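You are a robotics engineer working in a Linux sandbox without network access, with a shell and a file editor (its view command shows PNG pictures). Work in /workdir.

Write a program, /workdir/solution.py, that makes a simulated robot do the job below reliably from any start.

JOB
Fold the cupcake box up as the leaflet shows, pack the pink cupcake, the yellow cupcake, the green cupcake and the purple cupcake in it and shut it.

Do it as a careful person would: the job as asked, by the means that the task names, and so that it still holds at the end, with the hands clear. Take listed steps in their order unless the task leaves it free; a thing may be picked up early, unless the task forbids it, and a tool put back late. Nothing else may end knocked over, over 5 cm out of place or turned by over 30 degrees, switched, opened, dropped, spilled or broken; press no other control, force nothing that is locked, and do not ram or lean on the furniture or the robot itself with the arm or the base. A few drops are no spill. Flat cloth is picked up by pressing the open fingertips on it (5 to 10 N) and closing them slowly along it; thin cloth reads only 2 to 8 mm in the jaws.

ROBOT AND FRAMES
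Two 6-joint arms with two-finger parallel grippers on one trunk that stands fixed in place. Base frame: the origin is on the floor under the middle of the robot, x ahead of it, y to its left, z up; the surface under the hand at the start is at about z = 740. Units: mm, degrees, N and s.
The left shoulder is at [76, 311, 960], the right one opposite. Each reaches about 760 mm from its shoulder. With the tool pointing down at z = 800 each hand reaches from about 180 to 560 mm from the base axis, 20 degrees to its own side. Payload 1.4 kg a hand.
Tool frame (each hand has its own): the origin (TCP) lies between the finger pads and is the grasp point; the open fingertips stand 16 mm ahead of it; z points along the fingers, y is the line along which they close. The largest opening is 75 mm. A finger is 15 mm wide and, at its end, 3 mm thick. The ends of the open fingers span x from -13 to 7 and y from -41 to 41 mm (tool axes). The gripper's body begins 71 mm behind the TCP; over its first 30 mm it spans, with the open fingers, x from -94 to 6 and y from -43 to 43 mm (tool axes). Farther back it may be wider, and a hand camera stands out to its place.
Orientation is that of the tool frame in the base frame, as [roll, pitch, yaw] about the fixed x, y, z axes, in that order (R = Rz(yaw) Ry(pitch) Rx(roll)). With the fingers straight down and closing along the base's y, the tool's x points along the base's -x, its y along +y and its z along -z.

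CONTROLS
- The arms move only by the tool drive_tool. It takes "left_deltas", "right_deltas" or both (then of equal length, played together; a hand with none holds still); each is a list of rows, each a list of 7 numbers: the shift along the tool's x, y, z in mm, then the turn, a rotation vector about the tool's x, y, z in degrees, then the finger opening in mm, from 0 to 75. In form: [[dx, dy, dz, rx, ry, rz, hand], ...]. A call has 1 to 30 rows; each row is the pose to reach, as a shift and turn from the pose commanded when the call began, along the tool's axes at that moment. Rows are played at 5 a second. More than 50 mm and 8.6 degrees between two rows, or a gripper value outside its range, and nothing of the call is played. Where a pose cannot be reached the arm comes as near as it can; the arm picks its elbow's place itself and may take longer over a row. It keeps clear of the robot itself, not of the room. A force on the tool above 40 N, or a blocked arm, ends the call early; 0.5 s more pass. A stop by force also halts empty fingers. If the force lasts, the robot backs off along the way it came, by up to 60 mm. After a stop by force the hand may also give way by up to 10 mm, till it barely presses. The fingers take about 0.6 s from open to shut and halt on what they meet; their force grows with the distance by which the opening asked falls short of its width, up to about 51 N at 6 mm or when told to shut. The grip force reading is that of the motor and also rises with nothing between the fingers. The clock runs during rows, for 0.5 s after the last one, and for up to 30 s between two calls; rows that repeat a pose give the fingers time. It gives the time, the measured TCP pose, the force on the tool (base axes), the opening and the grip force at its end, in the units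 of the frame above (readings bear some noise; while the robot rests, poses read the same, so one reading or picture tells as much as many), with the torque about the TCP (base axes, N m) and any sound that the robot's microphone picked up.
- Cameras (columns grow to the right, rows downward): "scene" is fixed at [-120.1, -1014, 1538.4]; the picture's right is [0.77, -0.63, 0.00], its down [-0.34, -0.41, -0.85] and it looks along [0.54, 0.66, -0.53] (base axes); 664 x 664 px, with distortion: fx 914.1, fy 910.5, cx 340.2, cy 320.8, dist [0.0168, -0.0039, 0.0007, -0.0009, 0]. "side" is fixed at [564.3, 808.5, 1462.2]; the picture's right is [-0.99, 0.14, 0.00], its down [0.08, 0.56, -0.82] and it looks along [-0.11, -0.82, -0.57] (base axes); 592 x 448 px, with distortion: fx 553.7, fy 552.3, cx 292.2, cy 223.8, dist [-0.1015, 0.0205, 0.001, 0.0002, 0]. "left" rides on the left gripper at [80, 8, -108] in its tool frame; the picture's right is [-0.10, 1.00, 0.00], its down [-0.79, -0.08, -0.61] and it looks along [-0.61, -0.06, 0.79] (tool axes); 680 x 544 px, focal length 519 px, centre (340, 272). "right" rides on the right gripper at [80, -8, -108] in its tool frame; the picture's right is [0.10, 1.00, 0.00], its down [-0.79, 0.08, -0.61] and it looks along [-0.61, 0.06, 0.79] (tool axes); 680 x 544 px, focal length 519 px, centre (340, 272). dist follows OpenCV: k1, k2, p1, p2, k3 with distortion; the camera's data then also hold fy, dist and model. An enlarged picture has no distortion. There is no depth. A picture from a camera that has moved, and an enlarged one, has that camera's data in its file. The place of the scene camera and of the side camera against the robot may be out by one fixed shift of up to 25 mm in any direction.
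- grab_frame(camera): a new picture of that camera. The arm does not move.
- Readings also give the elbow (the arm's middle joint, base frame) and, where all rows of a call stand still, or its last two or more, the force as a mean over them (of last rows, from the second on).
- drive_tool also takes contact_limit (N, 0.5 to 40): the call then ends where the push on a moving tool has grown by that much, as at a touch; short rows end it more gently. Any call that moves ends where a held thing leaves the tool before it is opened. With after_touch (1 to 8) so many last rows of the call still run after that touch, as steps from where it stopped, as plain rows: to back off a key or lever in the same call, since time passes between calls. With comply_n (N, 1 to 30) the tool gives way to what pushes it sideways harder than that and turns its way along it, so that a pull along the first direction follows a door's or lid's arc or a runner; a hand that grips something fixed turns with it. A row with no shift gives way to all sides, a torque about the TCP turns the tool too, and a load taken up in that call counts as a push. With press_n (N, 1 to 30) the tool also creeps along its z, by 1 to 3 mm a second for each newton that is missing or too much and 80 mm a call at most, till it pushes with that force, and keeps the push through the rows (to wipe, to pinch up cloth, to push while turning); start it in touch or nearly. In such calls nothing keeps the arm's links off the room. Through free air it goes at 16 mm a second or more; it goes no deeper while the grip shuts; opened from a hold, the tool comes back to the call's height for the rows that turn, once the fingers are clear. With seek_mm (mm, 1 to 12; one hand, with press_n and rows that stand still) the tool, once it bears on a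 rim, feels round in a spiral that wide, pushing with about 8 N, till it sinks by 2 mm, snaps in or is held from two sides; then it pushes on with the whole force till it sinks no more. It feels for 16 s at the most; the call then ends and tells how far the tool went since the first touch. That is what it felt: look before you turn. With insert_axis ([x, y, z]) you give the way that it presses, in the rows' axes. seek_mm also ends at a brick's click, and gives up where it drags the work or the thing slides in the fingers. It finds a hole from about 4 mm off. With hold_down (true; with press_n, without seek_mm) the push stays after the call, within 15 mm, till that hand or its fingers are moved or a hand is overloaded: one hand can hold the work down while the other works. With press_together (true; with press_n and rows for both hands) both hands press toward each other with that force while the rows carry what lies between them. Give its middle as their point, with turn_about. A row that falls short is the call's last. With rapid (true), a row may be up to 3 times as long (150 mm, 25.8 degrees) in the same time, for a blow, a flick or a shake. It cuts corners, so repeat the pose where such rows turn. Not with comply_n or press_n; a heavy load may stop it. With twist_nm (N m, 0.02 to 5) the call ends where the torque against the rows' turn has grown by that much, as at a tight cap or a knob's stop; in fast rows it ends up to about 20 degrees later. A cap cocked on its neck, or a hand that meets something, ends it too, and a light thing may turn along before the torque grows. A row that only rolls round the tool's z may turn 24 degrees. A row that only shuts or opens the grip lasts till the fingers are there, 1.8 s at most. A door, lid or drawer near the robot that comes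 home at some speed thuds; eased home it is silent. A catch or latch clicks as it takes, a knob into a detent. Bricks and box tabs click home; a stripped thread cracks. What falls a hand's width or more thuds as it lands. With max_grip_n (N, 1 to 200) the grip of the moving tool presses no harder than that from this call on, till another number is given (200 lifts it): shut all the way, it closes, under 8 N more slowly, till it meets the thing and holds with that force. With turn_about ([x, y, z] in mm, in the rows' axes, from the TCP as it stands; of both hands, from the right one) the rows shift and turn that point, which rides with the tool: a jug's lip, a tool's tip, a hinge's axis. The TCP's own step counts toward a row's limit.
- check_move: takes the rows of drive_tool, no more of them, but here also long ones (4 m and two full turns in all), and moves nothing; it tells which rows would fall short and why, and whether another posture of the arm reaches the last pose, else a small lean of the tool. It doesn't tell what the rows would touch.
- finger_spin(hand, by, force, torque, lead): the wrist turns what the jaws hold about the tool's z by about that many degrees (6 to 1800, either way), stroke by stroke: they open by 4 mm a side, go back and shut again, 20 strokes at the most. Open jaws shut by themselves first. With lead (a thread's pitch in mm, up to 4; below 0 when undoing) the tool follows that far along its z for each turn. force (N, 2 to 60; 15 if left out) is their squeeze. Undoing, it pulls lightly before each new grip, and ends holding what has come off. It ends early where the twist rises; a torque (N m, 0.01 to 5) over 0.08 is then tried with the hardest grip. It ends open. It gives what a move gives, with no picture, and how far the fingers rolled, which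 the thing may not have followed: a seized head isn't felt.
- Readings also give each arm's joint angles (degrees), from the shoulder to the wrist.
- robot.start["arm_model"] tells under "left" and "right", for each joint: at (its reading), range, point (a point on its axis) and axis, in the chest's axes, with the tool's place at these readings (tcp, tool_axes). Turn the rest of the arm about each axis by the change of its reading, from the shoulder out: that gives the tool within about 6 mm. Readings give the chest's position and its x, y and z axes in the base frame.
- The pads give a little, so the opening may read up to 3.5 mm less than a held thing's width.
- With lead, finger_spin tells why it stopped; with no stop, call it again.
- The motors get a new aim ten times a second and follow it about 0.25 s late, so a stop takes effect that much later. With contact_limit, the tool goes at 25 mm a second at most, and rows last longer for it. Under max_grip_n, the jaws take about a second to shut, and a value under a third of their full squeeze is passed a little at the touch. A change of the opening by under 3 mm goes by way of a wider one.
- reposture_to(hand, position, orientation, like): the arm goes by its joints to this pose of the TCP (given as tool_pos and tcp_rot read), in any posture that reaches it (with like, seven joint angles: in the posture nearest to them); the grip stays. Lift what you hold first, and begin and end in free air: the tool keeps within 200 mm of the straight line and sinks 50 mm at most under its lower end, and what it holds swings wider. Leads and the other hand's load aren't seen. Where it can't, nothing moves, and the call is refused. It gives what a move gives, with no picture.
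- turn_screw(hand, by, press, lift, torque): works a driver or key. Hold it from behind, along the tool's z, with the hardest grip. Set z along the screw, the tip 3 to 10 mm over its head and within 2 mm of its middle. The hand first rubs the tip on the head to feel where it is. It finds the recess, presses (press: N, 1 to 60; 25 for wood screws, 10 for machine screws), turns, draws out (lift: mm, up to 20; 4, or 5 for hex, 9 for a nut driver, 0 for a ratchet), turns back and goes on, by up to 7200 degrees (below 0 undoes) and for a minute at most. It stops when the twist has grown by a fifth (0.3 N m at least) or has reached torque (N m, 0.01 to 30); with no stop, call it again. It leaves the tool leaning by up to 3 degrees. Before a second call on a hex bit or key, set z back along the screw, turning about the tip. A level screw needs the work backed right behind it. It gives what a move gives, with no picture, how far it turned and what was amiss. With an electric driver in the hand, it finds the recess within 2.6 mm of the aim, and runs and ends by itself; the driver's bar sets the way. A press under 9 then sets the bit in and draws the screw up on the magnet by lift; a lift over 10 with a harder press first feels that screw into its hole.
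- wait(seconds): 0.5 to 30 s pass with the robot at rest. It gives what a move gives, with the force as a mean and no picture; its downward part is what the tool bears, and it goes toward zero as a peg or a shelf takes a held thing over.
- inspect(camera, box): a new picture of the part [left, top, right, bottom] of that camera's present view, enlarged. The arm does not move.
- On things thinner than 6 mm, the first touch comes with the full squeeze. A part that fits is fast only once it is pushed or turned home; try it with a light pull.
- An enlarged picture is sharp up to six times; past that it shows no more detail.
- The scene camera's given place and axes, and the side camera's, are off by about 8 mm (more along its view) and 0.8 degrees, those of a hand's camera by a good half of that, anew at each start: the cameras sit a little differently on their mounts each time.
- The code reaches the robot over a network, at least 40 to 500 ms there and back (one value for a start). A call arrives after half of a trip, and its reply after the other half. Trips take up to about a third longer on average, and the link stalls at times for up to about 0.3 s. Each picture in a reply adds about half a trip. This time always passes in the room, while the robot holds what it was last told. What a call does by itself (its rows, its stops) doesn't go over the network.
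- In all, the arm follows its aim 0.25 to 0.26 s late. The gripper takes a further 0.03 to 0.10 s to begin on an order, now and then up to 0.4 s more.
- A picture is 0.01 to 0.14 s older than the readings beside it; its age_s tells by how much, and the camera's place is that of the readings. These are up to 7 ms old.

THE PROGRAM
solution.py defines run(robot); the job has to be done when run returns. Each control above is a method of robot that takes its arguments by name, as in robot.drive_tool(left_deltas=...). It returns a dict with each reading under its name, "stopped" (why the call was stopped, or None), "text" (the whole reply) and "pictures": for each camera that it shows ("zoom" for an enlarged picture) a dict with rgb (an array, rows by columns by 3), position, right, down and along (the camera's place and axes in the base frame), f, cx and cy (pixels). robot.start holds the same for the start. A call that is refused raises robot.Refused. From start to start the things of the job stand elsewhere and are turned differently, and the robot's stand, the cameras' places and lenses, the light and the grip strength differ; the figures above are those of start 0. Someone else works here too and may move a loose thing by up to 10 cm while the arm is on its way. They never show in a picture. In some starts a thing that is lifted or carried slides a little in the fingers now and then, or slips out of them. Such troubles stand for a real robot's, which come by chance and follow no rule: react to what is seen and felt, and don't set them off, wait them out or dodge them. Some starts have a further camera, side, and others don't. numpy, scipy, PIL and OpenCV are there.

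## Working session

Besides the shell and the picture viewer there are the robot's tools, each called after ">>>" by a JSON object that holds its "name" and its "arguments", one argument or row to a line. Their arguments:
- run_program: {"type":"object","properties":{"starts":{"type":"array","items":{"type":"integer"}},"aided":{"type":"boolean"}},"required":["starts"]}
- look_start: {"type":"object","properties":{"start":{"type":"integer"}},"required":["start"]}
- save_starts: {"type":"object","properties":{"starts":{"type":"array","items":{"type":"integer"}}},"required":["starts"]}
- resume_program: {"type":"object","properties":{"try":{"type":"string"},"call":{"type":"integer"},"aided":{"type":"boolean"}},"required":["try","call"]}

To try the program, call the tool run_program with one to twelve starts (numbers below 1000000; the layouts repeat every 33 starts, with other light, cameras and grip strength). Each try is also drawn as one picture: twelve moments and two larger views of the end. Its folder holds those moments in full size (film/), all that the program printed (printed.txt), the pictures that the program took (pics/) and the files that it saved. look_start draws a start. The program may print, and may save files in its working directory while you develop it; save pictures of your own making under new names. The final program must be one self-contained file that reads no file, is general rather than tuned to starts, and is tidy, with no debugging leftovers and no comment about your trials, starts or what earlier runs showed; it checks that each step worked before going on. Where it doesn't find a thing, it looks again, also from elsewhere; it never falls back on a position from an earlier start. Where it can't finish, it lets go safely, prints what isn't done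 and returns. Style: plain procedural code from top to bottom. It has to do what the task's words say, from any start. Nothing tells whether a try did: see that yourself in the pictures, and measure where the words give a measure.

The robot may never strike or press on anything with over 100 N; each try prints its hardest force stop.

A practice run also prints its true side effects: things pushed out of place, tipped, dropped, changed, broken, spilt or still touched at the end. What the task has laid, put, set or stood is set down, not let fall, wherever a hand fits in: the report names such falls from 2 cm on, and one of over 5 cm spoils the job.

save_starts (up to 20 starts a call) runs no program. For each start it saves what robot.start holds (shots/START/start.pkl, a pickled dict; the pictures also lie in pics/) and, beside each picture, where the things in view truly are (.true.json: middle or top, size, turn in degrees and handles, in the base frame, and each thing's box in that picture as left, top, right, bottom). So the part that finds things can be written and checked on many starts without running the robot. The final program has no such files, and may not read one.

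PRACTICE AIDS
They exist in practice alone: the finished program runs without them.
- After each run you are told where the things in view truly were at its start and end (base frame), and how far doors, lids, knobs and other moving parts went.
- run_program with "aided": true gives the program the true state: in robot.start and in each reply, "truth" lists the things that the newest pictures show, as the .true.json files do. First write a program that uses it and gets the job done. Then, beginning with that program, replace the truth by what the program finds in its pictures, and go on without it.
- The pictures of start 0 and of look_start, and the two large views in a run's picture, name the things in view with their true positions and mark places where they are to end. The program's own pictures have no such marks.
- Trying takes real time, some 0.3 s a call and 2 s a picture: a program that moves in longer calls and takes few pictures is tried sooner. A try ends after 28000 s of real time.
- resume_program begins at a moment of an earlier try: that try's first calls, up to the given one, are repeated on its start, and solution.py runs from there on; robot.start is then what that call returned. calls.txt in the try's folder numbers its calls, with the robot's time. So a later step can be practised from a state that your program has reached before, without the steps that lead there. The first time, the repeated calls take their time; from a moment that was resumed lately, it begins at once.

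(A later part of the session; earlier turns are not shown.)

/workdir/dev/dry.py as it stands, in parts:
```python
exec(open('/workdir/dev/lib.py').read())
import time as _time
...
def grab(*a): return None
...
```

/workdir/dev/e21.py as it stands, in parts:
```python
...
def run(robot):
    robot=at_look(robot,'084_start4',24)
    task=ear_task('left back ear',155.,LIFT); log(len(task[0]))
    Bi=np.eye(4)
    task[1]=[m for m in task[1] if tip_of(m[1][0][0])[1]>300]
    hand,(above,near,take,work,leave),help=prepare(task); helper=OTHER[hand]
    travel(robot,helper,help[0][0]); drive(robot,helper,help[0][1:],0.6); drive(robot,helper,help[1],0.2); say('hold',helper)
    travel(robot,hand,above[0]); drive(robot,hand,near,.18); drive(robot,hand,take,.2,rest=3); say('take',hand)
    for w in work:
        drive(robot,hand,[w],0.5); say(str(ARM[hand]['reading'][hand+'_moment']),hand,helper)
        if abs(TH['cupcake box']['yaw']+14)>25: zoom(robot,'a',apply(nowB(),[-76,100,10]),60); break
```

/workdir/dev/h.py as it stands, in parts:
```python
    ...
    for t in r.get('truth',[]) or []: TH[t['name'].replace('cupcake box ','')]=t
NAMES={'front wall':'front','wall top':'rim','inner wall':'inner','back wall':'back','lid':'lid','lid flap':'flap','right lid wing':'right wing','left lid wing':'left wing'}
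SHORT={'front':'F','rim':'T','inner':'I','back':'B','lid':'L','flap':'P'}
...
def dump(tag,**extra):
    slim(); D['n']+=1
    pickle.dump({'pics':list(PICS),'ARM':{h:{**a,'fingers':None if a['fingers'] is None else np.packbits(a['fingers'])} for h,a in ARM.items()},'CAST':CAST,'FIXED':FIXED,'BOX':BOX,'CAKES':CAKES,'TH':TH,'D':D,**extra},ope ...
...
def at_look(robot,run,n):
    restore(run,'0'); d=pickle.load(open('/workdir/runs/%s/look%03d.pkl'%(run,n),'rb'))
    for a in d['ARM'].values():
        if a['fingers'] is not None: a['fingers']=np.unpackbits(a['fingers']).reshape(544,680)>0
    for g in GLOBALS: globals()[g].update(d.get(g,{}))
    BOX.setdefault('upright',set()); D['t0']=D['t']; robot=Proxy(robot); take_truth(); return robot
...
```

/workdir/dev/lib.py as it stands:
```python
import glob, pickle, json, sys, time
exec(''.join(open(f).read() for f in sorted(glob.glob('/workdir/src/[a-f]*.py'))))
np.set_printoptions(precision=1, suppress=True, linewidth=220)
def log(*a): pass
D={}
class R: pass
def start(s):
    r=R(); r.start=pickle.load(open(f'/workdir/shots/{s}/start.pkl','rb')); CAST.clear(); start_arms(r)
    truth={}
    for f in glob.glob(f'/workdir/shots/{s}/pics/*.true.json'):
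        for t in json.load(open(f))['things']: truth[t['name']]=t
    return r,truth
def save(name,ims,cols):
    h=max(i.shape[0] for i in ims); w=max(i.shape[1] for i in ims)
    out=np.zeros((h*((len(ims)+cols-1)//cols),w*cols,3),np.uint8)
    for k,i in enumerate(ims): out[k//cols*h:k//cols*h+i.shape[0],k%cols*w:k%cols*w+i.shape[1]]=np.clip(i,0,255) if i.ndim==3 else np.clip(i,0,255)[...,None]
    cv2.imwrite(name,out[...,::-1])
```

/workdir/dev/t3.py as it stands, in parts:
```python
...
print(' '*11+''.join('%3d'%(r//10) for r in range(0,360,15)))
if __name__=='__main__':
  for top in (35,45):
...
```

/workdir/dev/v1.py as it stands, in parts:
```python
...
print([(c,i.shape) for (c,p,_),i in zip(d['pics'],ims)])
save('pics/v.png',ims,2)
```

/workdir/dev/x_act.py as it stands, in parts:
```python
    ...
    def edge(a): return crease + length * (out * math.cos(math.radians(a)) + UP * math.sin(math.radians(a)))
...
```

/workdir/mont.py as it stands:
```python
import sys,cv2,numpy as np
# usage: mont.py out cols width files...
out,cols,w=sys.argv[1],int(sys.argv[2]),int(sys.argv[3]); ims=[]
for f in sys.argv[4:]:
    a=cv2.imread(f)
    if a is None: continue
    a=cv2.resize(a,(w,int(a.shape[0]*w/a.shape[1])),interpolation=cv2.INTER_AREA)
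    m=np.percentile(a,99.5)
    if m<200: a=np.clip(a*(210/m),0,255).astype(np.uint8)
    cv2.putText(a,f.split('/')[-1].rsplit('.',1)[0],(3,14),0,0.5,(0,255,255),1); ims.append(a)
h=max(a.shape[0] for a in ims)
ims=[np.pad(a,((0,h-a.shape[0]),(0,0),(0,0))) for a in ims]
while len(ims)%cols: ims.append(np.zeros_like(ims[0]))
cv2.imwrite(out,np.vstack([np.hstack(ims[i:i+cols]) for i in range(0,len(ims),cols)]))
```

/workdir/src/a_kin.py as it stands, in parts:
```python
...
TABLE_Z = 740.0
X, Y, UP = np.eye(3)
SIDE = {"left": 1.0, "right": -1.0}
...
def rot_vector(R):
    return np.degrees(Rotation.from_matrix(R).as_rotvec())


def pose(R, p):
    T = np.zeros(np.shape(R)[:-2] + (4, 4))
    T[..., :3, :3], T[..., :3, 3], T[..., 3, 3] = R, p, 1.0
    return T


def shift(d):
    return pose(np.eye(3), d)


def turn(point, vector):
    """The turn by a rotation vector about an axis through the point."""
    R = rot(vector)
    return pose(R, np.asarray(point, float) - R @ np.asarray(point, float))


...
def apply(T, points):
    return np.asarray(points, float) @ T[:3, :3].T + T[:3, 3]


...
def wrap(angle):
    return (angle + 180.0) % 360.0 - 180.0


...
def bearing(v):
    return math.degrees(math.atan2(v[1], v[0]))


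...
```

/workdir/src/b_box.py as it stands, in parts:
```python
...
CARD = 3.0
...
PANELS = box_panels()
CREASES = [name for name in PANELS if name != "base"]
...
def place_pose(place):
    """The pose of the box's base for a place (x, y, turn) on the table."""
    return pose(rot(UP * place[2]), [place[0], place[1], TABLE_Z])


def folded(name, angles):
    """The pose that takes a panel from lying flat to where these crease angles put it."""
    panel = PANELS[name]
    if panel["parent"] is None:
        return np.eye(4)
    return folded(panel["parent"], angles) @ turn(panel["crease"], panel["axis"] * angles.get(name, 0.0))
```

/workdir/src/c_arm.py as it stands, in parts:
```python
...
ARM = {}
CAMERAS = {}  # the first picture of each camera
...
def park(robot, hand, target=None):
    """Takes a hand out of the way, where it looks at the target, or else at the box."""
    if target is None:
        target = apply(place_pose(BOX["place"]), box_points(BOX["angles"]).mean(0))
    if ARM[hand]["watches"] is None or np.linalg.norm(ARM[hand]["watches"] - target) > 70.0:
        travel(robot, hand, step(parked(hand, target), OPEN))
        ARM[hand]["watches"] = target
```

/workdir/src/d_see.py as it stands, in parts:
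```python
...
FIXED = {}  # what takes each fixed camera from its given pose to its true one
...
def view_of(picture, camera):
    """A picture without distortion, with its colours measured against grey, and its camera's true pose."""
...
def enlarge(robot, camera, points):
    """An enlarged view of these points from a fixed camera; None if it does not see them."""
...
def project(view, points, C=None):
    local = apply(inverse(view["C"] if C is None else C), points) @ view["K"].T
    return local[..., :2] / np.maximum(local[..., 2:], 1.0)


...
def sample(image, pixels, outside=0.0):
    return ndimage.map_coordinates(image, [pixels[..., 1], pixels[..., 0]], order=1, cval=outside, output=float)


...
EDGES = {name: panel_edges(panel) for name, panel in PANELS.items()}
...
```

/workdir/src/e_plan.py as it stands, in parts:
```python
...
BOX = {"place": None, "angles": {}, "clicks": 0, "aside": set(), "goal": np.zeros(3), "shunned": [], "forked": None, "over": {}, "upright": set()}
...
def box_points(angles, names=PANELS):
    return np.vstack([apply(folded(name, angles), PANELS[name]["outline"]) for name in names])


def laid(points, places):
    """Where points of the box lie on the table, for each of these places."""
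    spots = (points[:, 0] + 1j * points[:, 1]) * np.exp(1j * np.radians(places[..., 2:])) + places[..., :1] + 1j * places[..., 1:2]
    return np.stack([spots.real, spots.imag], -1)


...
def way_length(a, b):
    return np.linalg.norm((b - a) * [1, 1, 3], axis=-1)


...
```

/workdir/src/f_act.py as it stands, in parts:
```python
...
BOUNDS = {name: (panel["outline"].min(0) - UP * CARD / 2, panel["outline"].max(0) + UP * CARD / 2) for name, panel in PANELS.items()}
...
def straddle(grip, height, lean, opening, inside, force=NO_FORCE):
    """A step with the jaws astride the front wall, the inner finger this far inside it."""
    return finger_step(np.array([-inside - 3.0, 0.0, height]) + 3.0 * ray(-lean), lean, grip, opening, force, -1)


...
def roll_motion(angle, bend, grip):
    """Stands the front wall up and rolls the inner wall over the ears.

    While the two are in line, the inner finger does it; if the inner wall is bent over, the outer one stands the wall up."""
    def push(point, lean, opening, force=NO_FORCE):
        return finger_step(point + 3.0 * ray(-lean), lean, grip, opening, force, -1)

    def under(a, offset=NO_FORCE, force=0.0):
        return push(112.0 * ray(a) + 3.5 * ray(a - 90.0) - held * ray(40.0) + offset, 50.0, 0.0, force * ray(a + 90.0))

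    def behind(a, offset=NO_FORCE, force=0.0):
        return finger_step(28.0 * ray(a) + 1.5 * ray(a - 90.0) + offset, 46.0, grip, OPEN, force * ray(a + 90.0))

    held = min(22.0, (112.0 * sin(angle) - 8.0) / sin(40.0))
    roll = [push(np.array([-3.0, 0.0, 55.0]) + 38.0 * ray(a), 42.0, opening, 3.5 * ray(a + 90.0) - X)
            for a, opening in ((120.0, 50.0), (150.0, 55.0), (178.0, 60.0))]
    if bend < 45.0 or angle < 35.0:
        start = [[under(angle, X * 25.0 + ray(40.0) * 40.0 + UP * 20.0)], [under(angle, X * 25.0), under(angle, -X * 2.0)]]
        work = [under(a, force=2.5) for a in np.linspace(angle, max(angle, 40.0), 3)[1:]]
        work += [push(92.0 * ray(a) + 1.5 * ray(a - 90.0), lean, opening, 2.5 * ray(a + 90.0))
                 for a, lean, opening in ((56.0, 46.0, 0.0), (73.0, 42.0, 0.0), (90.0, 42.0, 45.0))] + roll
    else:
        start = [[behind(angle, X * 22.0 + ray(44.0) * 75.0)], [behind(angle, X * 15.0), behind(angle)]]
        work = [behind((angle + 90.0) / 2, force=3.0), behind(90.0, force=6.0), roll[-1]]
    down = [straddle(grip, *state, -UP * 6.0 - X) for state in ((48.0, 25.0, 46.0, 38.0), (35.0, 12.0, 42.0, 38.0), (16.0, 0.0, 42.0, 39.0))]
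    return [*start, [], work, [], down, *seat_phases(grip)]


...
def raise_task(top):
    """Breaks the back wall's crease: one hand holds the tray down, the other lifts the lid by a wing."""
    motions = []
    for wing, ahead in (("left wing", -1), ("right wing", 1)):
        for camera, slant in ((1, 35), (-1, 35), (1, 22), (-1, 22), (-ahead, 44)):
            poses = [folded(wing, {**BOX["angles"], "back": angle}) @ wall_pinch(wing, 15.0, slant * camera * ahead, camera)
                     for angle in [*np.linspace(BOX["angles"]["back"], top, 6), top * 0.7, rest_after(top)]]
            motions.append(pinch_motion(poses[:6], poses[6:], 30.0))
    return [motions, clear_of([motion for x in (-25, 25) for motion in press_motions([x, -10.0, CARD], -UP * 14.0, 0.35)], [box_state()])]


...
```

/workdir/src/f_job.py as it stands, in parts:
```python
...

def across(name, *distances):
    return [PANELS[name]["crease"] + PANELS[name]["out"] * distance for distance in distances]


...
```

```bash
cd /workdir && cat > src/f_k_look.py <<'E'


# ---------------------------------------------------------------- watching the box

EDGE_PANEL = np.concatenate([np.full(len(points), i) for i, (points, _) in enumerate(EDGES.values())])
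EDGE_POINT, EDGE_OUT = (np.vstack(part) for part in zip(*EDGES.values()))
CARRIES = np.array([[not np.allclose(folded(name, {crease: 90.0}), np.eye(4)) for name in PANELS] for crease in CREASES])
LOWS, HIGHS = (np.array(part)[:, :2] for part in zip(*BOUNDS.values()))
SWING = {"ear": (-45, 125), "side": (-4, 110), "front": (-12, 93), "back": (-12, 93), "lid": (-12, 98)}


def expect(name, angle):
    BOX["angles"][name] = angle


def panel_frames(B, angles):
    """The poses of all panels, for the base at B and an array of the creases' angles."""
    frames = {"base": np.broadcast_to(B, angles.shape[:-1] + (4, 4))}
    for name, angle in zip(CREASES, np.moveaxis(angles, -1, 0)):
        panel = PANELS[name]
        R = Rotation.from_rotvec(np.multiply.outer(angle, panel["axis"]), degrees=True).as_matrix()
        frames[name] = frames[panel["parent"]] @ pose(R, panel["crease"] - R @ panel["crease"])
    return np.stack(list(frames.values()), -3)


def edge_view(view, middle):
    """A view at about a pixel a millimetre, with the distance to its nearest edge in each of eight directions."""
    scale = min(1.0, 1.25 * np.linalg.norm(view["C"][:3, 3] - middle) / view["K"][0, 0])
    shrink = np.array([[scale, 0, 0], [0, scale, 0], [0, 0, 1.0]])
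    size = [int(length * scale) for length in view["value"].shape[::-1]]

    def small(image):
        return cv2.warpAffine(cv2.GaussianBlur(image.astype(np.float32), (0, 0), 0.4 / scale), shrink[:2], size)

    shade, warm, seen, card = map(small, (np.log(view["value"] + 12.0), view["colour"][..., 0], view["seen"], view["card"]))
    layers = cv2.GaussianBlur(np.dstack([shade, warm * 0.7, shade * 0]), (0, 0), 0.7)
    dx, dy = ((cv2.Sobel(layers, -1, *order) * 1000).astype(np.int16) for order in ((1, 0), (0, 1)))
    edges = cv2.Canny(dx, dy, 60, 110, L2gradient=True) > 0
    twice = cv2.GaussianBlur(np.dstack([(dx * 1.0 * dx - dy * 1.0 * dy).sum(-1), (2.0 * dx * dy).sum(-1)]), (0, 0), 1.5)
    direction = np.arctan2(twice[..., 1], twice[..., 0]) * 4.0 / np.pi
    distances = [cv2.distanceTransform((~edges | (np.abs((direction - i + 4.0) % 8.0 - 4.0) > 0.9)).astype(np.uint8), cv2.DIST_L2, 3) for i in range(8)]
    return {"camera": view["camera"], "K": shrink @ view["K"], "C": view["C"], "first C": view["C"], "shade": shade, "warm": warm,
            "seen": seen > 0.99, "card": (card - (warm < 0.22)) * (seen > 0.99), "distances": np.array(distances)}


def nearest(image, pixels, layer=...):
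    """An image's values at these pixels; zero outside it."""
    height, width = image.shape[-2:]
    columns, rows = np.moveaxis((pixels + 0.5).astype(int), -1, 0)
    return image[layer, rows.clip(0, height - 1), columns.clip(0, width - 1)] * ((rows > 0) & (rows < height) & (columns > 0) & (columns < width))


def contours(view, frames, picked):
    """The picked points of the panels' edges as a camera sees them, and the way across each edge in the picture.

    Also tells which of them show as an edge, and which of those have no more of the box behind them."""
    eye, own = view["C"][:3, 3], frames[..., EDGE_PANEL[picked], :3, :]
    points, out = (np.einsum("...ij,...j", own[..., :3], local[picked]) for local in (EDGE_POINT, EDGE_OUT))
    points, up = points + own[..., 3], own[..., 2]
    across = np.cross(np.cross(up, out), points - eye)
    length = np.linalg.norm(across, axis=-1, keepdims=True)
    across *= np.where((across * out).sum(-1, keepdims=True) < 0, -1, 1) / length
    points += up * np.tanh(8.0 * (across * up).sum(-1, keepdims=True)) * CARD / 2
    rays = points + 2.5 * across - eye
    distance = np.linalg.norm(rays, axis=-1)
    start = np.einsum("...ij,...i", frames[..., :3, :3], eye - frames[..., :3, 3])[..., None, :]
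    local = rays[..., None, :, :] @ frames[..., :3, :3]
    share = (CARD / 2 - start[..., 2]) / (local[..., 2] + 1e-9)
    hits = start[..., :2] + local[..., :2] * share[..., None]
    hit = ((hits > LOWS[:, None] - 1.0) & (hits < HIGHS[:, None] + 1.0)).all(-1) & (np.arange(len(PANELS))[:, None] != EDGE_PANEL[picked])
    behind = (np.where(hit, share, np.inf).min(-2) - 1.0) * distance
    shown = (behind > 7.0) & (length[..., 0] > 0.4 * distance) & nearest(view["seen"], project(view, points))
    return points, across, shown, np.isinf(behind)


def edge_support(view, frames, picked, tolerance):
    """For each picked point, how well the picture bears out an edge of card there: 0.6 at best, 0 if it is hidden."""
    points, across, shown, free = contours(view, frames, picked)
    pixels = project(view, points)
    normal = project(view, points + across) - pixels
    direction = np.round(np.arctan2(normal[..., 1], normal[..., 0]) * 8.0 / np.pi).astype(int) % 8
    near = np.exp(-0.5 * (nearest(view["distances"], pixels, direction) / tolerance) ** 2)
    inside, outside = (nearest(view["card"], pixels + normal * way * (tolerance + 1.5)) for way in (-1, 1))
    return shown * (near - 0.4 + np.minimum(inside, 0.0) + np.minimum(np.where(free, -0.4 * outside, 0.6 * outside), 0.0)), shown


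def locate_box(views, place, angles):
    """The place, near this one if it can be, where the box's panels fall on card in all views."""
    own = panel_frames(np.eye(4), angles)[EDGE_PANEL]
    points = np.einsum("nij,nj->ni", own[:, :3, :3], EDGE_POINT - 4.0 * EDGE_OUT) + own[:, :3, 3]
    places = np.indices((31, 61, 36)).reshape(3, -1).T * [20.0, 20.0, 10.0] + [170.0, -650.0, place[2] - 180.0]
    for blur, size, every, keep in ((9.0, [8.0, 8.0, 4.0], 23, 12), (4.0, [3.0, 3.0, 1.5], 11, 2), (1.5, [0.0] * 3, 5, 1)):
        spots = laid(points[::every], places)
        spots = np.dstack([spots, np.broadcast_to(points[::every, 2] + TABLE_Z, spots.shape[:2])]).astype(np.float32)
        score = sum(nearest(cv2.GaussianBlur(view["card"], (0, 0), blur), project(view, spots)).mean(-1) for view in views)
        score -= 0.25 * np.tanh(way_length(places, place) / 200.0)
        best = places[np.argsort(-score)[:keep]]
        places = (best[:, None] + (np.indices((5, 5, 5)).reshape(3, -1).T - 2.0) * size).reshape(-1, 3)
    return best[0]


def scan_creases(views, B, angles, expected):
    """Swings each panel, with what it carries, through its range, and keeps the angle that the pictures bear out best."""
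    angles = angles.copy()
    for i, name in enumerate(CREASES):
        picked = np.flatnonzero(CARRIES[i][EDGE_PANEL])
        every = 1 + len(picked) // 60
        values = np.r_[angles[i], np.arange(*SWING.get(name.split()[-1], (-6, 112)), 1.2 if name in ("back", "lid") else 2.5)]
        frames = panel_frames(B, np.where(np.arange(len(angles)) == i, values[:, None], angles))
        score = sum(edge_support(view, frames, picked[::every], 2.0)[0].sum(-1) for view in views) * every
        score -= 6.0 * np.tanh(np.abs(values - expected[i]) / 20.0)
        score[0] += 2.0
        angles[i] = values[score.argmax()]
    return angles


def edge_offsets(view, frames, reach):
    """The points at which the box's edges show, the way across, their panels, and how far off the picture has each edge."""
    points, across, shown, free = contours(view, frames, slice(None))
    points, across, free, panels = points[shown], across[shown], free[shown], EDGE_PANEL[shown]
    span = np.arange(-reach - 1.5, reach + 1.6, 0.5)
    along = np.cross(frames[panels, :3, 2], np.einsum("nij,nj->ni", frames[panels, :3, :3], EDGE_OUT[shown]))
    lines = project(view, points[:, None, None] + across[:, None, None] * span[:, None] + along[:, None, None] * np.array([-1.8, 0, 1.8])[:, None, None])
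    warm, shade = (sample(view[layer], lines).mean(1) for layer in ("warm", "shade"))
    rise = np.where(free[:, None], (warm[:, :-4] - warm[:, 4:]) * 0.5, np.abs(shade[:, :-4] - shade[:, 4:]))
    peaks = (rise[:, 1:-1] >= np.maximum(rise[:, :-2], rise[:, 2:])) & (rise[:, 1:-1] > 0.04)
    merit = peaks * np.sqrt(rise[:, 1:-1].clip(0.0)) * np.exp(-(span[3:-3] / reach) ** 2)
    peak = merit.argmax(1)
    before, top, after = (rise[np.arange(len(peak)), peak + i] for i in range(3))
    offsets = span[3:-3][peak] + 0.25 * (before - after) / np.minimum(before - 2.0 * top + after, -1e-6)
    good = peaks.any(1) & nearest(view["seen"], lines[:, 1]).all(1)
    return points[good], across[good], panels[good], offsets[good], free[good]


def settle(views, B, angles, expected, reaches):
    """Fits the base's pose, the creases' angles and a small error of each camera to the edges in the pictures."""
    count = 6 + len(angles)
    spread = np.concatenate([[50.0, 50.0, 1.0, 0.6, 0.6, 20.0], np.full(len(angles), 6.0),
                             *(np.repeat([0.5, 0.06] if view["camera"] in FIXED else [3.0, 0.4], 3) for view in views)])
    for reach in reaches:
        frames = panel_frames(B, angles)
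        off = [[0.0, 0.0, B[2, 3] - TABLE_Z], np.degrees(np.cross(UP, B[:3, 2])), np.clip(angles - expected, -4.0, 4.0)]
        off += [np.r_[(view["C"] - view["first C"])[:3, 3], rot_vector(view["C"][:3, :3] @ view["first C"][:3, :3].T)] for view in views]
        rows, offsets, trust = [], [], []
        for k, view in enumerate(views):
            points, across, panels, offset, free = edge_offsets(view, frames, reach)
            row = np.zeros((len(points), len(spread)))
            row[:, :6] = np.column_stack([across, np.radians(np.cross(points - B[:3, 3], across))])
            row[:, count + 6 * k:count + 6 * k + 6] = -np.column_stack([across, np.radians(np.cross(points - view["C"][:3, 3], across))])
            for i, (name, frame) in enumerate(zip(CREASES, frames[1:])):
                lever = np.cross(points - apply(frame, PANELS[name]["crease"]), across)
                row[:, 6 + i] = np.radians(lever @ frame[:3, :3] @ PANELS[name]["axis"]) * CARRIES[i][panels]
            rows.append(row), offsets.append(offset), trust.append(np.where(free, 0.3, 0.1))
        rows, offsets, trust, x = np.vstack(rows), np.concatenate(offsets), np.concatenate(trust), np.zeros(len(spread))
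        for _ in range(4):
            weighted = rows.T * trust / (1.0 + ((offsets - rows @ x) / (0.25 * reach)) ** 2)
            normal = weighted @ rows + np.diag(spread ** -2.0)
            x = np.linalg.solve(normal, weighted @ offsets - np.concatenate(off) / spread ** 2)
        B, angles = shift(x[:3]) @ turn(B[:3, 3], x[3:6]) @ B, angles + x[6:count]
        for view, change in zip(views, x[count:].reshape(-1, 6)):
            view["C"] = shift(change[:3]) @ turn(view["C"][:3, 3], change[3:]) @ view["C"]
    return B, angles, np.sqrt(np.diag(np.linalg.inv(normal)))[:count]


def fit_box(views):
    """The box's place and angles in these views, and the share of its edges that they bear out."""
    expected = np.array([BOX["angles"][name] for name in CREASES])
    views = [edge_view(view, place_pose(BOX["place"])[:3, 3]) for view in views]
    B, angles = place_pose(locate_box(views, BOX["place"], expected)), expected; D["coarse"] = B
    B, angles, _ = settle(views, B, angles, expected, (9.0, 7.0, 5.0))
    for reaches in ((5.0, 4.0, 3.0), (4.0, 3.0, 2.5, 2.5)):
        B, angles, doubt = settle(views, B, scan_creases(views, B, angles, expected), expected, reaches)
    support, shown = np.sum([edge_support(view, panel_frames(B, angles), slice(None), 2.0) for view in views], axis=0); D["fit"] = (views, B, angles, doubt, support, shown)
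    return np.array([*B[:2, 3], bearing(B[:3, 0])]), dict(zip(CREASES, angles.tolist())), support.sum() / (shown.sum() + 30.0) + 0.4


def surroundings(margin):
    points = apply(place_pose(BOX["place"]), box_points(BOX["angles"]))
    return np.vstack([points + way * margin for way in (X, Y, UP / 2, -X, -Y)])


def box_views(robot):
    for hand in SIDE:
        park(robot, hand)
    points = surroundings(50.0)
    views = [grab(robot, camera) if camera in ARM else enlarge(robot, camera, points) for camera in CAMERAS]
    return [view for view in views if view is not None]
E
cat > dev/vl.py <<'E'
# offline evaluation of the look
exec(open('/workdir/dev/lib.py').read())
NAMES={'front wall':'front','wall top':'rim','inner wall':'inner','back wall':'back','lid':'lid','lid flap':'flap','right lid wing':'right wing','left lid wing':'left wing'}
SHORT={'front':'F','rim':'T','inner':'I','back':'B','lid':'L','flap':'P'}
def short(k): return SHORT.get(k) or ''.join(w[0] for w in k.split())
def load(f,drop=()):
    d=pickle.load(open(f,'rb'))
    for a in d['ARM'].values():
        if a['fingers'] is not None: a['fingers']=np.unpackbits(a['fingers']).reshape(544,680)>0
    for g in ('ARM','CAST','FIXED','BOX','CAKES'): globals()[g].clear(); globals()[g].update(d[g])
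    views=[]
    for c,p,readings in d['pics']:
        if c in drop: continue
        for h in ARM: ARM[h]['reading']=readings[h]
        views.append(view_of({**p,'rgb':cv2.imdecode(p['rgb'],1)[...,::-1]},c))
    TH=d['TH']; b=TH['cupcake box']; B=BOX['W']@place_pose([*b['centre'][:2],b['yaw']])
    return views,np.array([B[0,3],B[1,3],bearing(B[:3,0])]),{NAMES.get(k,k):t['now'] for k,t in TH.items() if 'now' in t},b
def draw(name='pics/v.png',size=520):
    views,B,angles,*_=D['fit']; ims=[]
    for v in views:
        fr=panel_frames(B,angles); pts,ac,shown,free=contours(v,fr,slice(None)); sup=edge_support(v,fr,slice(None),2.0)[0]; px=project(v,pts)
        lo=np.clip(px.min(0)-25,0,None); hi=np.minimum(px.max(0)+25,v['shade'].shape[::-1]); s=size/max((hi-lo).max(),50)
        g=np.exp(v['shade'])-12; im=np.dstack([g*np.exp(v['warm']/2),g,g*np.exp(-v['warm']/2)])*np.where(v['seen'],1.15,0.5)[...,None]
        im=cv2.warpAffine(np.clip(im,0,255).astype(np.uint8),np.array([[s,0,-lo[0]*s],[0,s,-lo[1]*s]]),(size,size))
        for p,fr_,su in zip((px[shown]-lo)*s,free[shown],sup[shown]): cv2.circle(im,(int(p[0]*8),int(p[1]*8)),9,(255,0,0) if su<0 else (0,255,0) if fr_ else (0,255,255),-1,cv2.LINE_AA,3)
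        ims.append(im)
    save(name,ims,2)
def one(f,drop=()):
    views,place,angles,b=load(f,drop); t=time.time(); exp=dict(BOX['angles']); ep=BOX['place'].copy()
    p,a,q=fit_box(views); e=p-place; e[2]=wrap(e[2]); c=D['coarse']; ce=np.array([*c[:2,3],bearing(c[:3,0])])-place; ce[2]=wrap(ce[2])
    return dict(f=f,e=e,ce=ce,q=q,a=a,true=angles,exp=exp,t=time.time()-t,tilt=b['tilt'],doubt=D['fit'][3],n=D['fit'][5].sum(),place=place,ep=ep)
def line(r,thr=2.5):
    return '%s e%s q%.2f n%d t%d %.1fs '%(r['f'].split('runs/')[1].replace('_start','s').replace('/look',':')[:-4],r['e'].round(1),r['q'],r['n'],r['tilt'],r['t'])+' '.join('%s %.0f(%.0f e%.0f)'%(short(k),r['a'][k],v,r['exp'][k]) for k,v in r['true'].items() if abs(r['a'][k]-v)>thr)
if __name__=='__main__':
    for n in sys.argv[2:]:
        print(line(one('/workdir/runs/%s/look%03d.pkl'%(sys.argv[1],int(n)))))
    draw()
E
python dev/vl.py 084_start13 9 12 16 20 24 28 33 36 38 42 48 54 57 68 71 45
```

```text
084s13:009 e[-0.1 -2.7 -0.7] q0.81 n1374 t0 3.8s 
084s13:012 e[ 0.6 -1.8 -0.5] q0.81 n1482 t0 3.9s 
084s13:016 e[ 0.4 -3.1 -0.2] q0.76 n1279 t0 3.6s L -4(-1 e-1)
084s13:020 e[ 0.7 -2.   0.1] q0.81 n1466 t0 3.5s 
084s13:024 e[-0.6 -3.2 -0.6] q0.82 n1580 t0 3.4s L -6(-2 e-2)
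084s13:028 e[-0.9 -3.2 -0.2] q0.82 n2068 t0 3.7s L -4(-1 e-2) rw -4(1 e1)
084s13:033 e[ 0.9 -1.7 -0.1] q0.85 n1657 t0 3.6s rfe 88(90 e90)
084s13:036 e[ 1.  -1.2 -0.2] q0.89 n1480 t0 3.7s 
084s13:038 e[ 0.6 -1.2 -0.4] q0.85 n1982 t0 3.5s T 53(76 e75) rfe 79(90 e90) I 34(103 e105) lfe 75(90 e91)
084s13:042 e[ 4.1 -1.4 -0.8] q0.84 n1463 t0 3.4s T 66(94 e94) rfe 95(90 e90) lfe 86(90 e90)
084s13:048 e[ 2.6 -1.3  0.1] q0.83 n1733 t0 3.7s T 102(92 e92) rfe 84(90 e90) lfe 97(90 e90)
084s13:054 e[-0.6 -2.7 -0.5] q0.87 n2266 t0 4.0s T 95(92 e92) rfe 83(90 e90) I 91(88 e88) lfe 94(90 e90)
084s13:057 e[-0.3 -1.   0.1] q0.84 n2010 t0 3.6s T 97(92 e92) rfe 84(90 e90) lfe 93(90 e90)
084s13:068 e[ 2.2  1.3 -0.3] q0.81 n2038 t0 3.6s T 87(91 e91) rfe 80(90 e90) I -5(88 e88) lfe 79(90 e90) P 42(47 e47)
084s13:071 e[ 1.9 -1.5 -0.3] q0.83 n2004 t0 3.4s rs 88(91 e91) T 47(91 e91) rfe 80(90 e90) ls 94(91 e91) I 82(88 e88) lfe 87(90 e90) rbe 81(90 e90) lbe 86(90 e90) L 89(92 e91) P 36(87 e88)
084s13:045 e[ 3.4 -1.9 -0.8] q0.87 n1747 t0 3.7s T 62(93 e93) I 106(86 e86) lfe 85(90 e90)
```

View /workdir/pics/v.png

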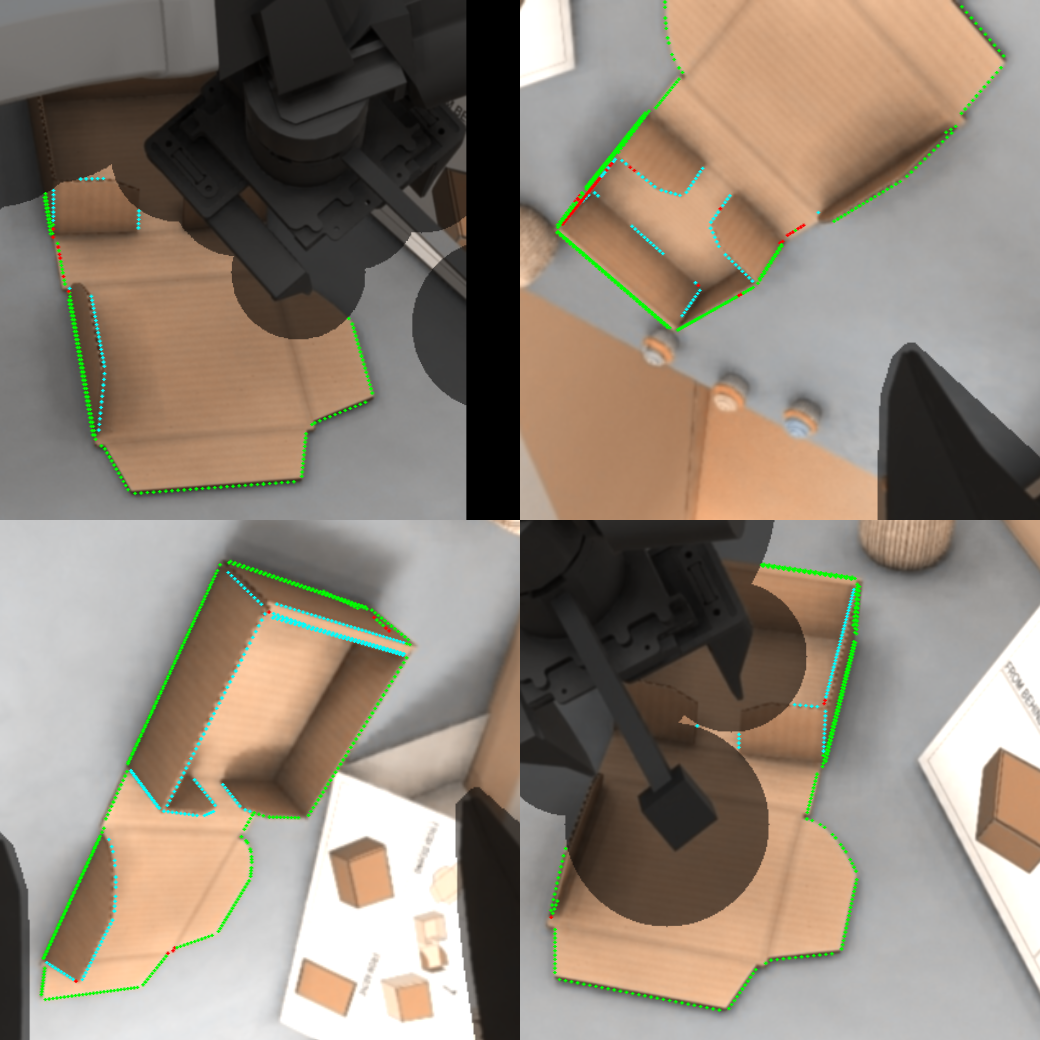

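```bash
cd /workdir && python - <<'E'
s=open('src/f_k_look.py').read()
s=s.replace('''def edge_support(view, frames, picked, tolerance):
    """For each picked point, how well the picture bears out an edge of card there: 0.6 at best, 0 if it is hidden."""
''','''def edge_support(view, frames, picked, taken=None):
    """For each picked point, how well the picture bears out an edge of card there: 0.6 at best, 0 if it is hidden.

    Edges at taken pixels belong to other panels and bear out nothing."""
''')
s=s.replace('''direction) / tolerance) ** 2)
    inside, outside = (nearest(view["card"], pixels + normal * way * (tolerance + 1.5)) for way in (-1, 1))
''','''direction) / 2.0) ** 2)
    if taken is not None:
        near = np.where(nearest(taken, pixels, direction), np.minimum(near, 0.4), near)
    inside, outside = (nearest(view["card"], pixels + normal * way) for way in (-3.5, 3.5))
''')
s=s.replace('''    pixels = project(view, points)
    normal = project(view, points + across) - pixels
    direction = np.round(np.arctan2(normal[..., 1], normal[..., 0]) * 8.0 / np.pi).astype(int) % 8
''','''    pixels, normal, direction = in_picture(view, points, across)
''')
s=s.replace('''def edge_support(''','''def in_picture(view, points, across):
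    pixels = project(view, points)
    normal = project(view, points + across) - pixels
    return pixels, normal, np.round(np.arctan2(normal[..., 1], normal[..., 0]) * 8.0 / np.pi).astype(int) % 8


def taken_pixels(view, frames, picked):
    """For each direction, the pixels near the picked points that show as edges."""
    points, across, shown, _ = contours(view, frames, picked)
    pixels, _, directions = in_picture(view, points[shown], across[shown])
    taken = np.zeros(view["distances"].shape, bool)
    for (column, row), direction in zip(pixels.astype(int), directions):
        taken[(direction + np.arange(-1, 2)) % 8, max(row - 4, 0):row + 6, max(column - 4, 0):column + 6] = True
    return taken


def edge_support(''')
old=s[s.index("def scan_creases"):s.index("def edge_offsets")]
new='''def scan_creases(views, B, angles, expected, loose):
    """Swings each loose panel, with what it carries, through its range, and keeps the angle that the pictures bear out best."""
    angles = angles.copy()
    for i in np.flatnonzero(loose):
        moving, name = CARRIES[i][EDGE_PANEL], CREASES[i]
        every = 1 + moving.sum() // 60
        values = np.r_[angles[i], np.arange(*SWING.get(name.split()[-1], (-6, 112)), 1.2 if name in ("back", "lid") else 2.5)]
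        frames = panel_frames(B, np.where(np.arange(len(angles)) == i, values[:, None], angles))
        score = every * sum(edge_support(view, frames, np.flatnonzero(moving)[::every], taken_pixels(view, frames[0], ~moving))[0].sum(-1)
                            for view in views)
        score -= 6.0 * np.tanh(np.abs(values - expected[i]) / 20.0)
        score[0] += 2.0
        angles[i] = values[score.argmax()]
    return angles


'''
s=s.replace(old,new)
s=s.replace("def settle(views, B, angles, expected, reaches):","def settle(views, B, angles, expected, loose, reaches):")
s=s.replace("np.full(len(angles), 6.0),","np.where(loose, 6.0, 0.1),")
s=s.replace('''    views = [edge_view(''','''    loose = np.array([name not in BOX["held"] for name in CREASES])
    views = [edge_view(''')
s=s.replace("expected, (9.0, 7.0, 5.0))","expected, loose, (9.0, 7.0, 5.0))").replace("angles, expected), expected, reaches)","angles, expected, loose), expected, loose, reaches)").replace("slice(None), 2.0) for view","slice(None)) for view")
open('src/f_k_look.py','w').write(s)
s=open('dev/vl.py').read()
s=s.replace("slice(None),2.0)","slice(None))")
s=s.replace("    views=[]\n","    views=[]; BOX['held']=set()\n    if BOX['angles']['front']>85: BOX['held']|={'left front ear','right front ear'}\n    if BOX.get('latched'): BOX['held']|={'front','rim','inner'}\n    for k in BOX['held']: BOX['angles'][k]=90.0\n")
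s=s.replace("B=BOX['W']@place_pose([*b['centre'][:2],b['yaw']])\n","""yaw=b['yaw']
    y2=bearing(np.subtract(TH['lid']['centre'],b['centre']))-90
    if abs(wrap(y2-yaw))<1.0 and TH['lid']['now']<30: yaw=y2
    B=BOX['W']@place_pose([*b['centre'][:2],yaw])
""")
s=s.replace("if abs(r['a'][k]-v)>thr)","if abs(r['a'][k]-v)>thr and k not in r['held'])").replace("place=place,","place=place,held=set(BOX['held']),")
open('dev/vl.py','w').write(s)
E
cat > dev/vall.py <<'E'
import os; os.environ['OMP_NUM_THREADS']=os.environ['OPENBLAS_NUM_THREADS']='1'
src=open('/workdir/dev/vl.py').read().split("if __name__")[0]; exec(src); cv2.setNumThreads(1)
from multiprocessing import Pool
DROP=tuple(os.environ.get('DROP','').split())
def job(f):
    try: return one(f,DROP)
    except Exception as e:
        import traceback; print(f,traceback.format_exc()[-300:]); return None
if __name__=='__main__':
    fs=sorted(sum((glob.glob('/workdir/runs/%s/look*.pkl'%p) for p in sys.argv[3:]),[]))[::int(sys.argv[2])]
    with Pool(2) as p: R=[r for r in p.map(job,fs,4) if r]
    pickle.dump(R,open('/workdir/dev/res_%s.pkl'%sys.argv[1],'wb'))
E
cat > dev/vsum.py <<'E'
src=open('/workdir/dev/vl.py').read().split("if __name__")[0]; exec(src)
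R=pickle.load(open('/workdir/dev/res_%s.pkl'%sys.argv[1],'rb')); thr=float(sys.argv[2]) if len(sys.argv)>2 else 5
print(len(R),'t %.1f'%np.mean([r['t'] for r in R]),'q',np.percentile([r['q']*100 for r in R],[0,2,10,50]))
for run in sorted({r['f'].split('/')[3] for r in R}):
    S=[r for r in R if run+'/' in r['f'] and np.abs(r['e']).max()<15]; P=np.array([r['place'] for r in S]); E=np.array([r['e'] for r in S]); w=np.median(E[:,2]); c=P[:,:2]-P[:,:2].mean(0)
    res=E-np.c_[-c[:,1]*np.radians(w),c[:,0]*np.radians(w),np.full(len(S),w)]; m=np.median(res,0); res-=m; print(run,'bias',m[:2],'%.1f'%w,'sd',res.std(0),'max',np.abs(res).max(0))
groups={'side':'side','ear':'ear','wing':'wing','front':'front','rim':'rim','inner':'inner','back':'back','lid':'lid','flap':'flap'}
for g in groups:
    out=g
    for lo,hi in ((-60,-6),(-6,6),(6,35),(35,70),(70,130)):
        e=np.array([r['a'][k]-v for r in R for k,v in r['true'].items() if k.split()[-1]==g and lo<=v<hi and k not in r['held']])
        if len(e): out+='  [%d,%d) n%d %.1f±%.1f'%(lo,hi,len(e),np.median(e),np.percentile(np.abs(e-np.median(e)),90))
    print(out)
bad=[r for r in R if np.abs(r['e']).max()>8 or any(abs(r['a'][k]-v)>(thr*3 if k in('rim','inner') else thr) and k not in r['held'] for k,v in r['true'].items())]
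print(len(bad),'bad')
for r in bad[:int(sys.argv[3]) if len(sys.argv)>3 else 30]: print(line(r,thr))
E
time python dev/vall.py a 2 '084*' && python dev/vsum.py a
```

```text
159 t 4.4 q [37.5 72.9 77.9 82. ]
084_start0 bias [0.4 1.1] 0.5 sd [0.9 1.5 0.2] max [1.8 4.2 0.6]
084_start1 bias [-1.1  1.5] -0.1 sd [0.8 2.1 0.2] max [1.7 8.1 0.5]
084_start11 bias [-1.7 -3.1] 0.4 sd [0.4 0.6 0.2] max [0.7 1.6 0.4]
084_start13 bias [ 0.7 -1.5] -0.4 sd [0.8 1.1 0.2] max [2.  2.2 0.5]
084_start4 bias [-0.4  0.5] -0.3 sd [0.5 0.6 0.2] max [1.1 1.4 0.5]
084_start5 bias [2.9 2.1] -0.3 sd [0.9 1.2 0.2] max [1.8 2.6 0.4]
084_start7 bias [ 0.6 -1.3] -0.3 sd [0.6 1.1 0.2] max [1.4 2.2 0.4]
side  [-6,6) n51 0.2±1.8  [6,35) n12 -1.0±1.3  [35,70) n43 -0.9±1.2  [70,130) n212 -0.2±1.3
ear  [-60,-6) n142 0.2±1.1  [-6,6) n254 0.0±1.4  [70,130) n154 -0.7±1.6
wing  [-6,6) n252 -0.3±1.7  [6,35) n1 -1.0±0.0  [35,70) n6 -0.7±1.0  [70,130) n59 -0.4±2.3
front  [-6,6) n113 0.2±3.6  [6,35) n3 -1.8±2.4  [70,130) n2 -0.8±0.9
rim  [-6,6) n116 0.0±3.2  [70,130) n2 -15.9±11.9
inner  [-6,6) n116 0.0±2.5  [70,130) n2 -14.3±21.1
back  [-60,-6) n3 2.5±0.5  [-6,6) n140 0.6±1.8  [6,35) n3 -1.5±2.3  [35,70) n10 -1.6±3.1  [70,130) n3 -0.5±2.5
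lid  [-6,6) n145 -0.5±2.3  [6,35) n11 1.3±4.1  [70,130) n3 -2.0±0.6
flap  [-6,6) n138 -0.2±1.5  [6,35) n2 -7.7±6.6  [35,70) n16 -1.2±2.6  [70,130) n3 0.0±11.3
real	6m1.007s
user	9m56.317s
sys	1m39.344s
Traceback (most recent call last):
  File "/workdir/dev/vsum.py", line 14, in <module>
    bad=[r for r in R if np.abs(r['e']).max()>8 or any(abs(r['a'][k]-v)>(thr*3 if k in('rim','inner') else thr) and k not in r['held'] for k,v in r['true'].items())]
                                                   ~~~^^^^^^^^^^^^^^^^^^^^^^^^^^^^^^^^^^^^^^^^^^^^^^^^^^^^^^^^^^^^^^^^^^^^^^^^^^^^^^^^^^^^^^^^^^^^^^^^^^^^^^^^^^^^^^
  File "/workdir/dev/vsum.py", line 14, in <genexpr>
    bad=[r for r in R if np.abs(r['e']).max()>8 or any(abs(r['a'][k]-v)>(thr*3 if k in('rim','inner') else thr) and k not in r['held'] for k,v in r['true'].items())]
                                                           ~~~~~~^^^
KeyError: 'stapler arm'
```

```bash
cd /workdir && sed -i "s/for k,t in TH.items() if 'now' in t},b/for k,t in TH.items() if 'now' in t and NAMES.get(k,k) in CREASES},b/" dev/vl.py && sed -i "s/^print(len(R)/for r in R: r['true']={k:v for k,v in r['true'].items() if k in CREASES}\nprint(len(R)/" dev/vsum.py && python dev/vsum.py a 4 | sed -n '/bad/,$p'; python - <<'E'
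exec(open('/workdir/dev/vl.py').read().split("if __name__")[0])
import cProfile,pstats
cProfile.run("one('/workdir/runs/084_start13/look028.pkl')",'/tmp/p'); pstats.Stats('/tmp/p').sort_stats('cumtime').print_stats(14)
E
```

```text
25 bad
084s0:032 e[0.1 0.5 0.7] q0.80 n2022 t0 4.3s F 5(0 e0) I -8(0 e0) P -5(-0 e-0)
084s0:034 e[0.9 0.9 0.8] q0.81 n1917 t1 5.4s F 5(1 e0) T -5(-0 e-0) I -8(0 e0)
084s0:036 e[0.4 1.9 0.6] q0.81 n1871 t1 4.4s F 6(1 e1) I -9(0 e0)
084s0:038 e[ 0.9  1.4 -0.1] q0.82 n1874 t1 4.5s F 6(1 e0) I -9(0 e0)
084s0:040 e[0.1 0.9 0.4] q0.82 n1879 t1 4.4s F 6(1 e0) I -9(0 e0)
084s0:042 e[0.4 0.8 0.6] q0.82 n1875 t1 4.7s F 6(1 e1) I -9(0 e0)
084s0:044 e[0.7 1.2 0.5] q0.81 n1874 t1 4.5s F 6(1 e1) T -4(0 e0) I -8(0 e0)
084s0:046 e[0.5 0.9 0.2] q0.81 n1878 t1 4.6s F 6(1 e0) I -9(0 e0)
084s0:048 e[0.3 1.  0.6] q0.81 n1880 t1 4.3s F 5(1 e0) I -9(0 e0)
084s1:017 e[ 0.5  2.4 -0.1] q0.81 n1438 t0 4.4s F -5(1 e0) T 9(0 e0)
084s1:045 e[-1.2  2.1  0.1] q0.86 n1718 t0 4.1s T 73(77 e76) I 67(102 e103)
084s1:059 e[-0.4 -0.  -0.2] q0.68 n1950 t0 4.0s P 15(29 e18)
084s1:061 e[-2.3  8.4 -0.2] q0.76 n1328 t0 3.8s 
084s1:063 e[-2.7  9.6  0.1] q0.74 n1561 t0 3.9s lw 102(94 e94)
084s1:065 e[-0.1  1.7 -0.4] q0.84 n1450 t0 4.2s B 34(41 e42) L 18(11 e11) lbe 93(88 e88)
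084s13:062 e[ 2.1 -0.4 -0.7] q0.84 n1902 t0 4.3s P 42(47 e47)
084s13:066 e[ 1.8  0.9 -0.5] q0.85 n1875 t0 4.0s P 43(47 e47)
084s13:071 e[ 1.9 -1.2 -0.2] q0.84 n1869 t0 4.2s P 73(87 e88)
084s4:005 e[-0.5  0.2 -0.5] q0.80 n1687 t0 4.5s rw -5(0 e0)
084s4:025 e[ 27.4 340.3  65.3] q0.37 n320 t95 3.7s F 78(-0 e-0) ls 4(87 e89) lbe 93(-2 e92)
084s7:029 e[-0.2 -2.5 -0.4] q0.79 n2105 t0 4.2s rw -3(1 e1)
084s7:031 e[-0.5 -2.2 -0.3] q0.84 n2048 t0 4.7s rw -3(1 e1)
084s7:045 e[ 0.8 -1.3 -0.3] q0.87 n2130 t0 4.6s T 49(76 e75) I 109(103 e105)
084s7:063 e[ 0.6 -0.9 -0.4] q0.83 n2156 t0 4.0s L 3(-1 e-0)
084s7:075 e[ 0.7 -2.3 -0.7] q0.88 n1986 t0 4.0s rbe 83(90 e90)
Wed Dec 23 07:19:56 2026    /tmp/p

         341958 function calls (341950 primitive calls) in 4.920 seconds

   Ordered by: cumulative time
   List reduced from 290 to 14 due to restriction <14>

   ncalls  tottime  percall  cumtime  percall filename:lineno(function)
        1    0.000    0.000    4.920    4.920 {built-in method builtins.exec}
        1    0.000    0.000    4.920    4.920 <string>:1(<module>)
        1    0.000    0.000    4.920    4.920 <string>:34(one)
        1    0.000    0.000    4.762    4.762 <string>:2068(fit_box)
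       31    0.001    0.000    3.257    0.105 {built-in method builtins.sum}
        1    0.003    0.003    2.074    2.074 <string>:1989(locate_box)
       15    0.005    0.000    1.751    0.117 <string>:1997(<genexpr>)
        2    0.003    0.001    1.536    0.768 <string>:2004(scan_creases)
      140    0.003    0.000    1.505    0.011 <string>:2012(<genexpr>)
     1236    0.683    0.001    1.303    0.001 <string>:480(project)
      268    0.473    0.002    0.904    0.003 <string>:1937(contours)
      112    0.404    0.004    0.775    0.007 <string>:1966(taken_pixels)
      116    0.014    0.000    0.732    0.006 <string>:1976(edge_support)
      780    0.473    0.001    0.715    0.001 <string>:1930(nearest)
```

```bash
cd /workdir && python dev/vl.py 084_start1 61 && cp pics/v.png pics/v1.png && python dev/vl.py 084_start0 40 && python mont.py pics/v.png 2 800 pics/v1.png pics/v.png
```

```text
084s1:061 e[-2.3  8.4 -0.2] q0.76 n1328 t0 3.9s rbe 92(89 e89) L 3(-0 e0) lbe 89(86 e86)
084s0:040 e[0.1 0.9 0.4] q0.82 n1879 t1 4.5s F 6(1 e0) T -3(0 e0) I -9(0 e0)
```

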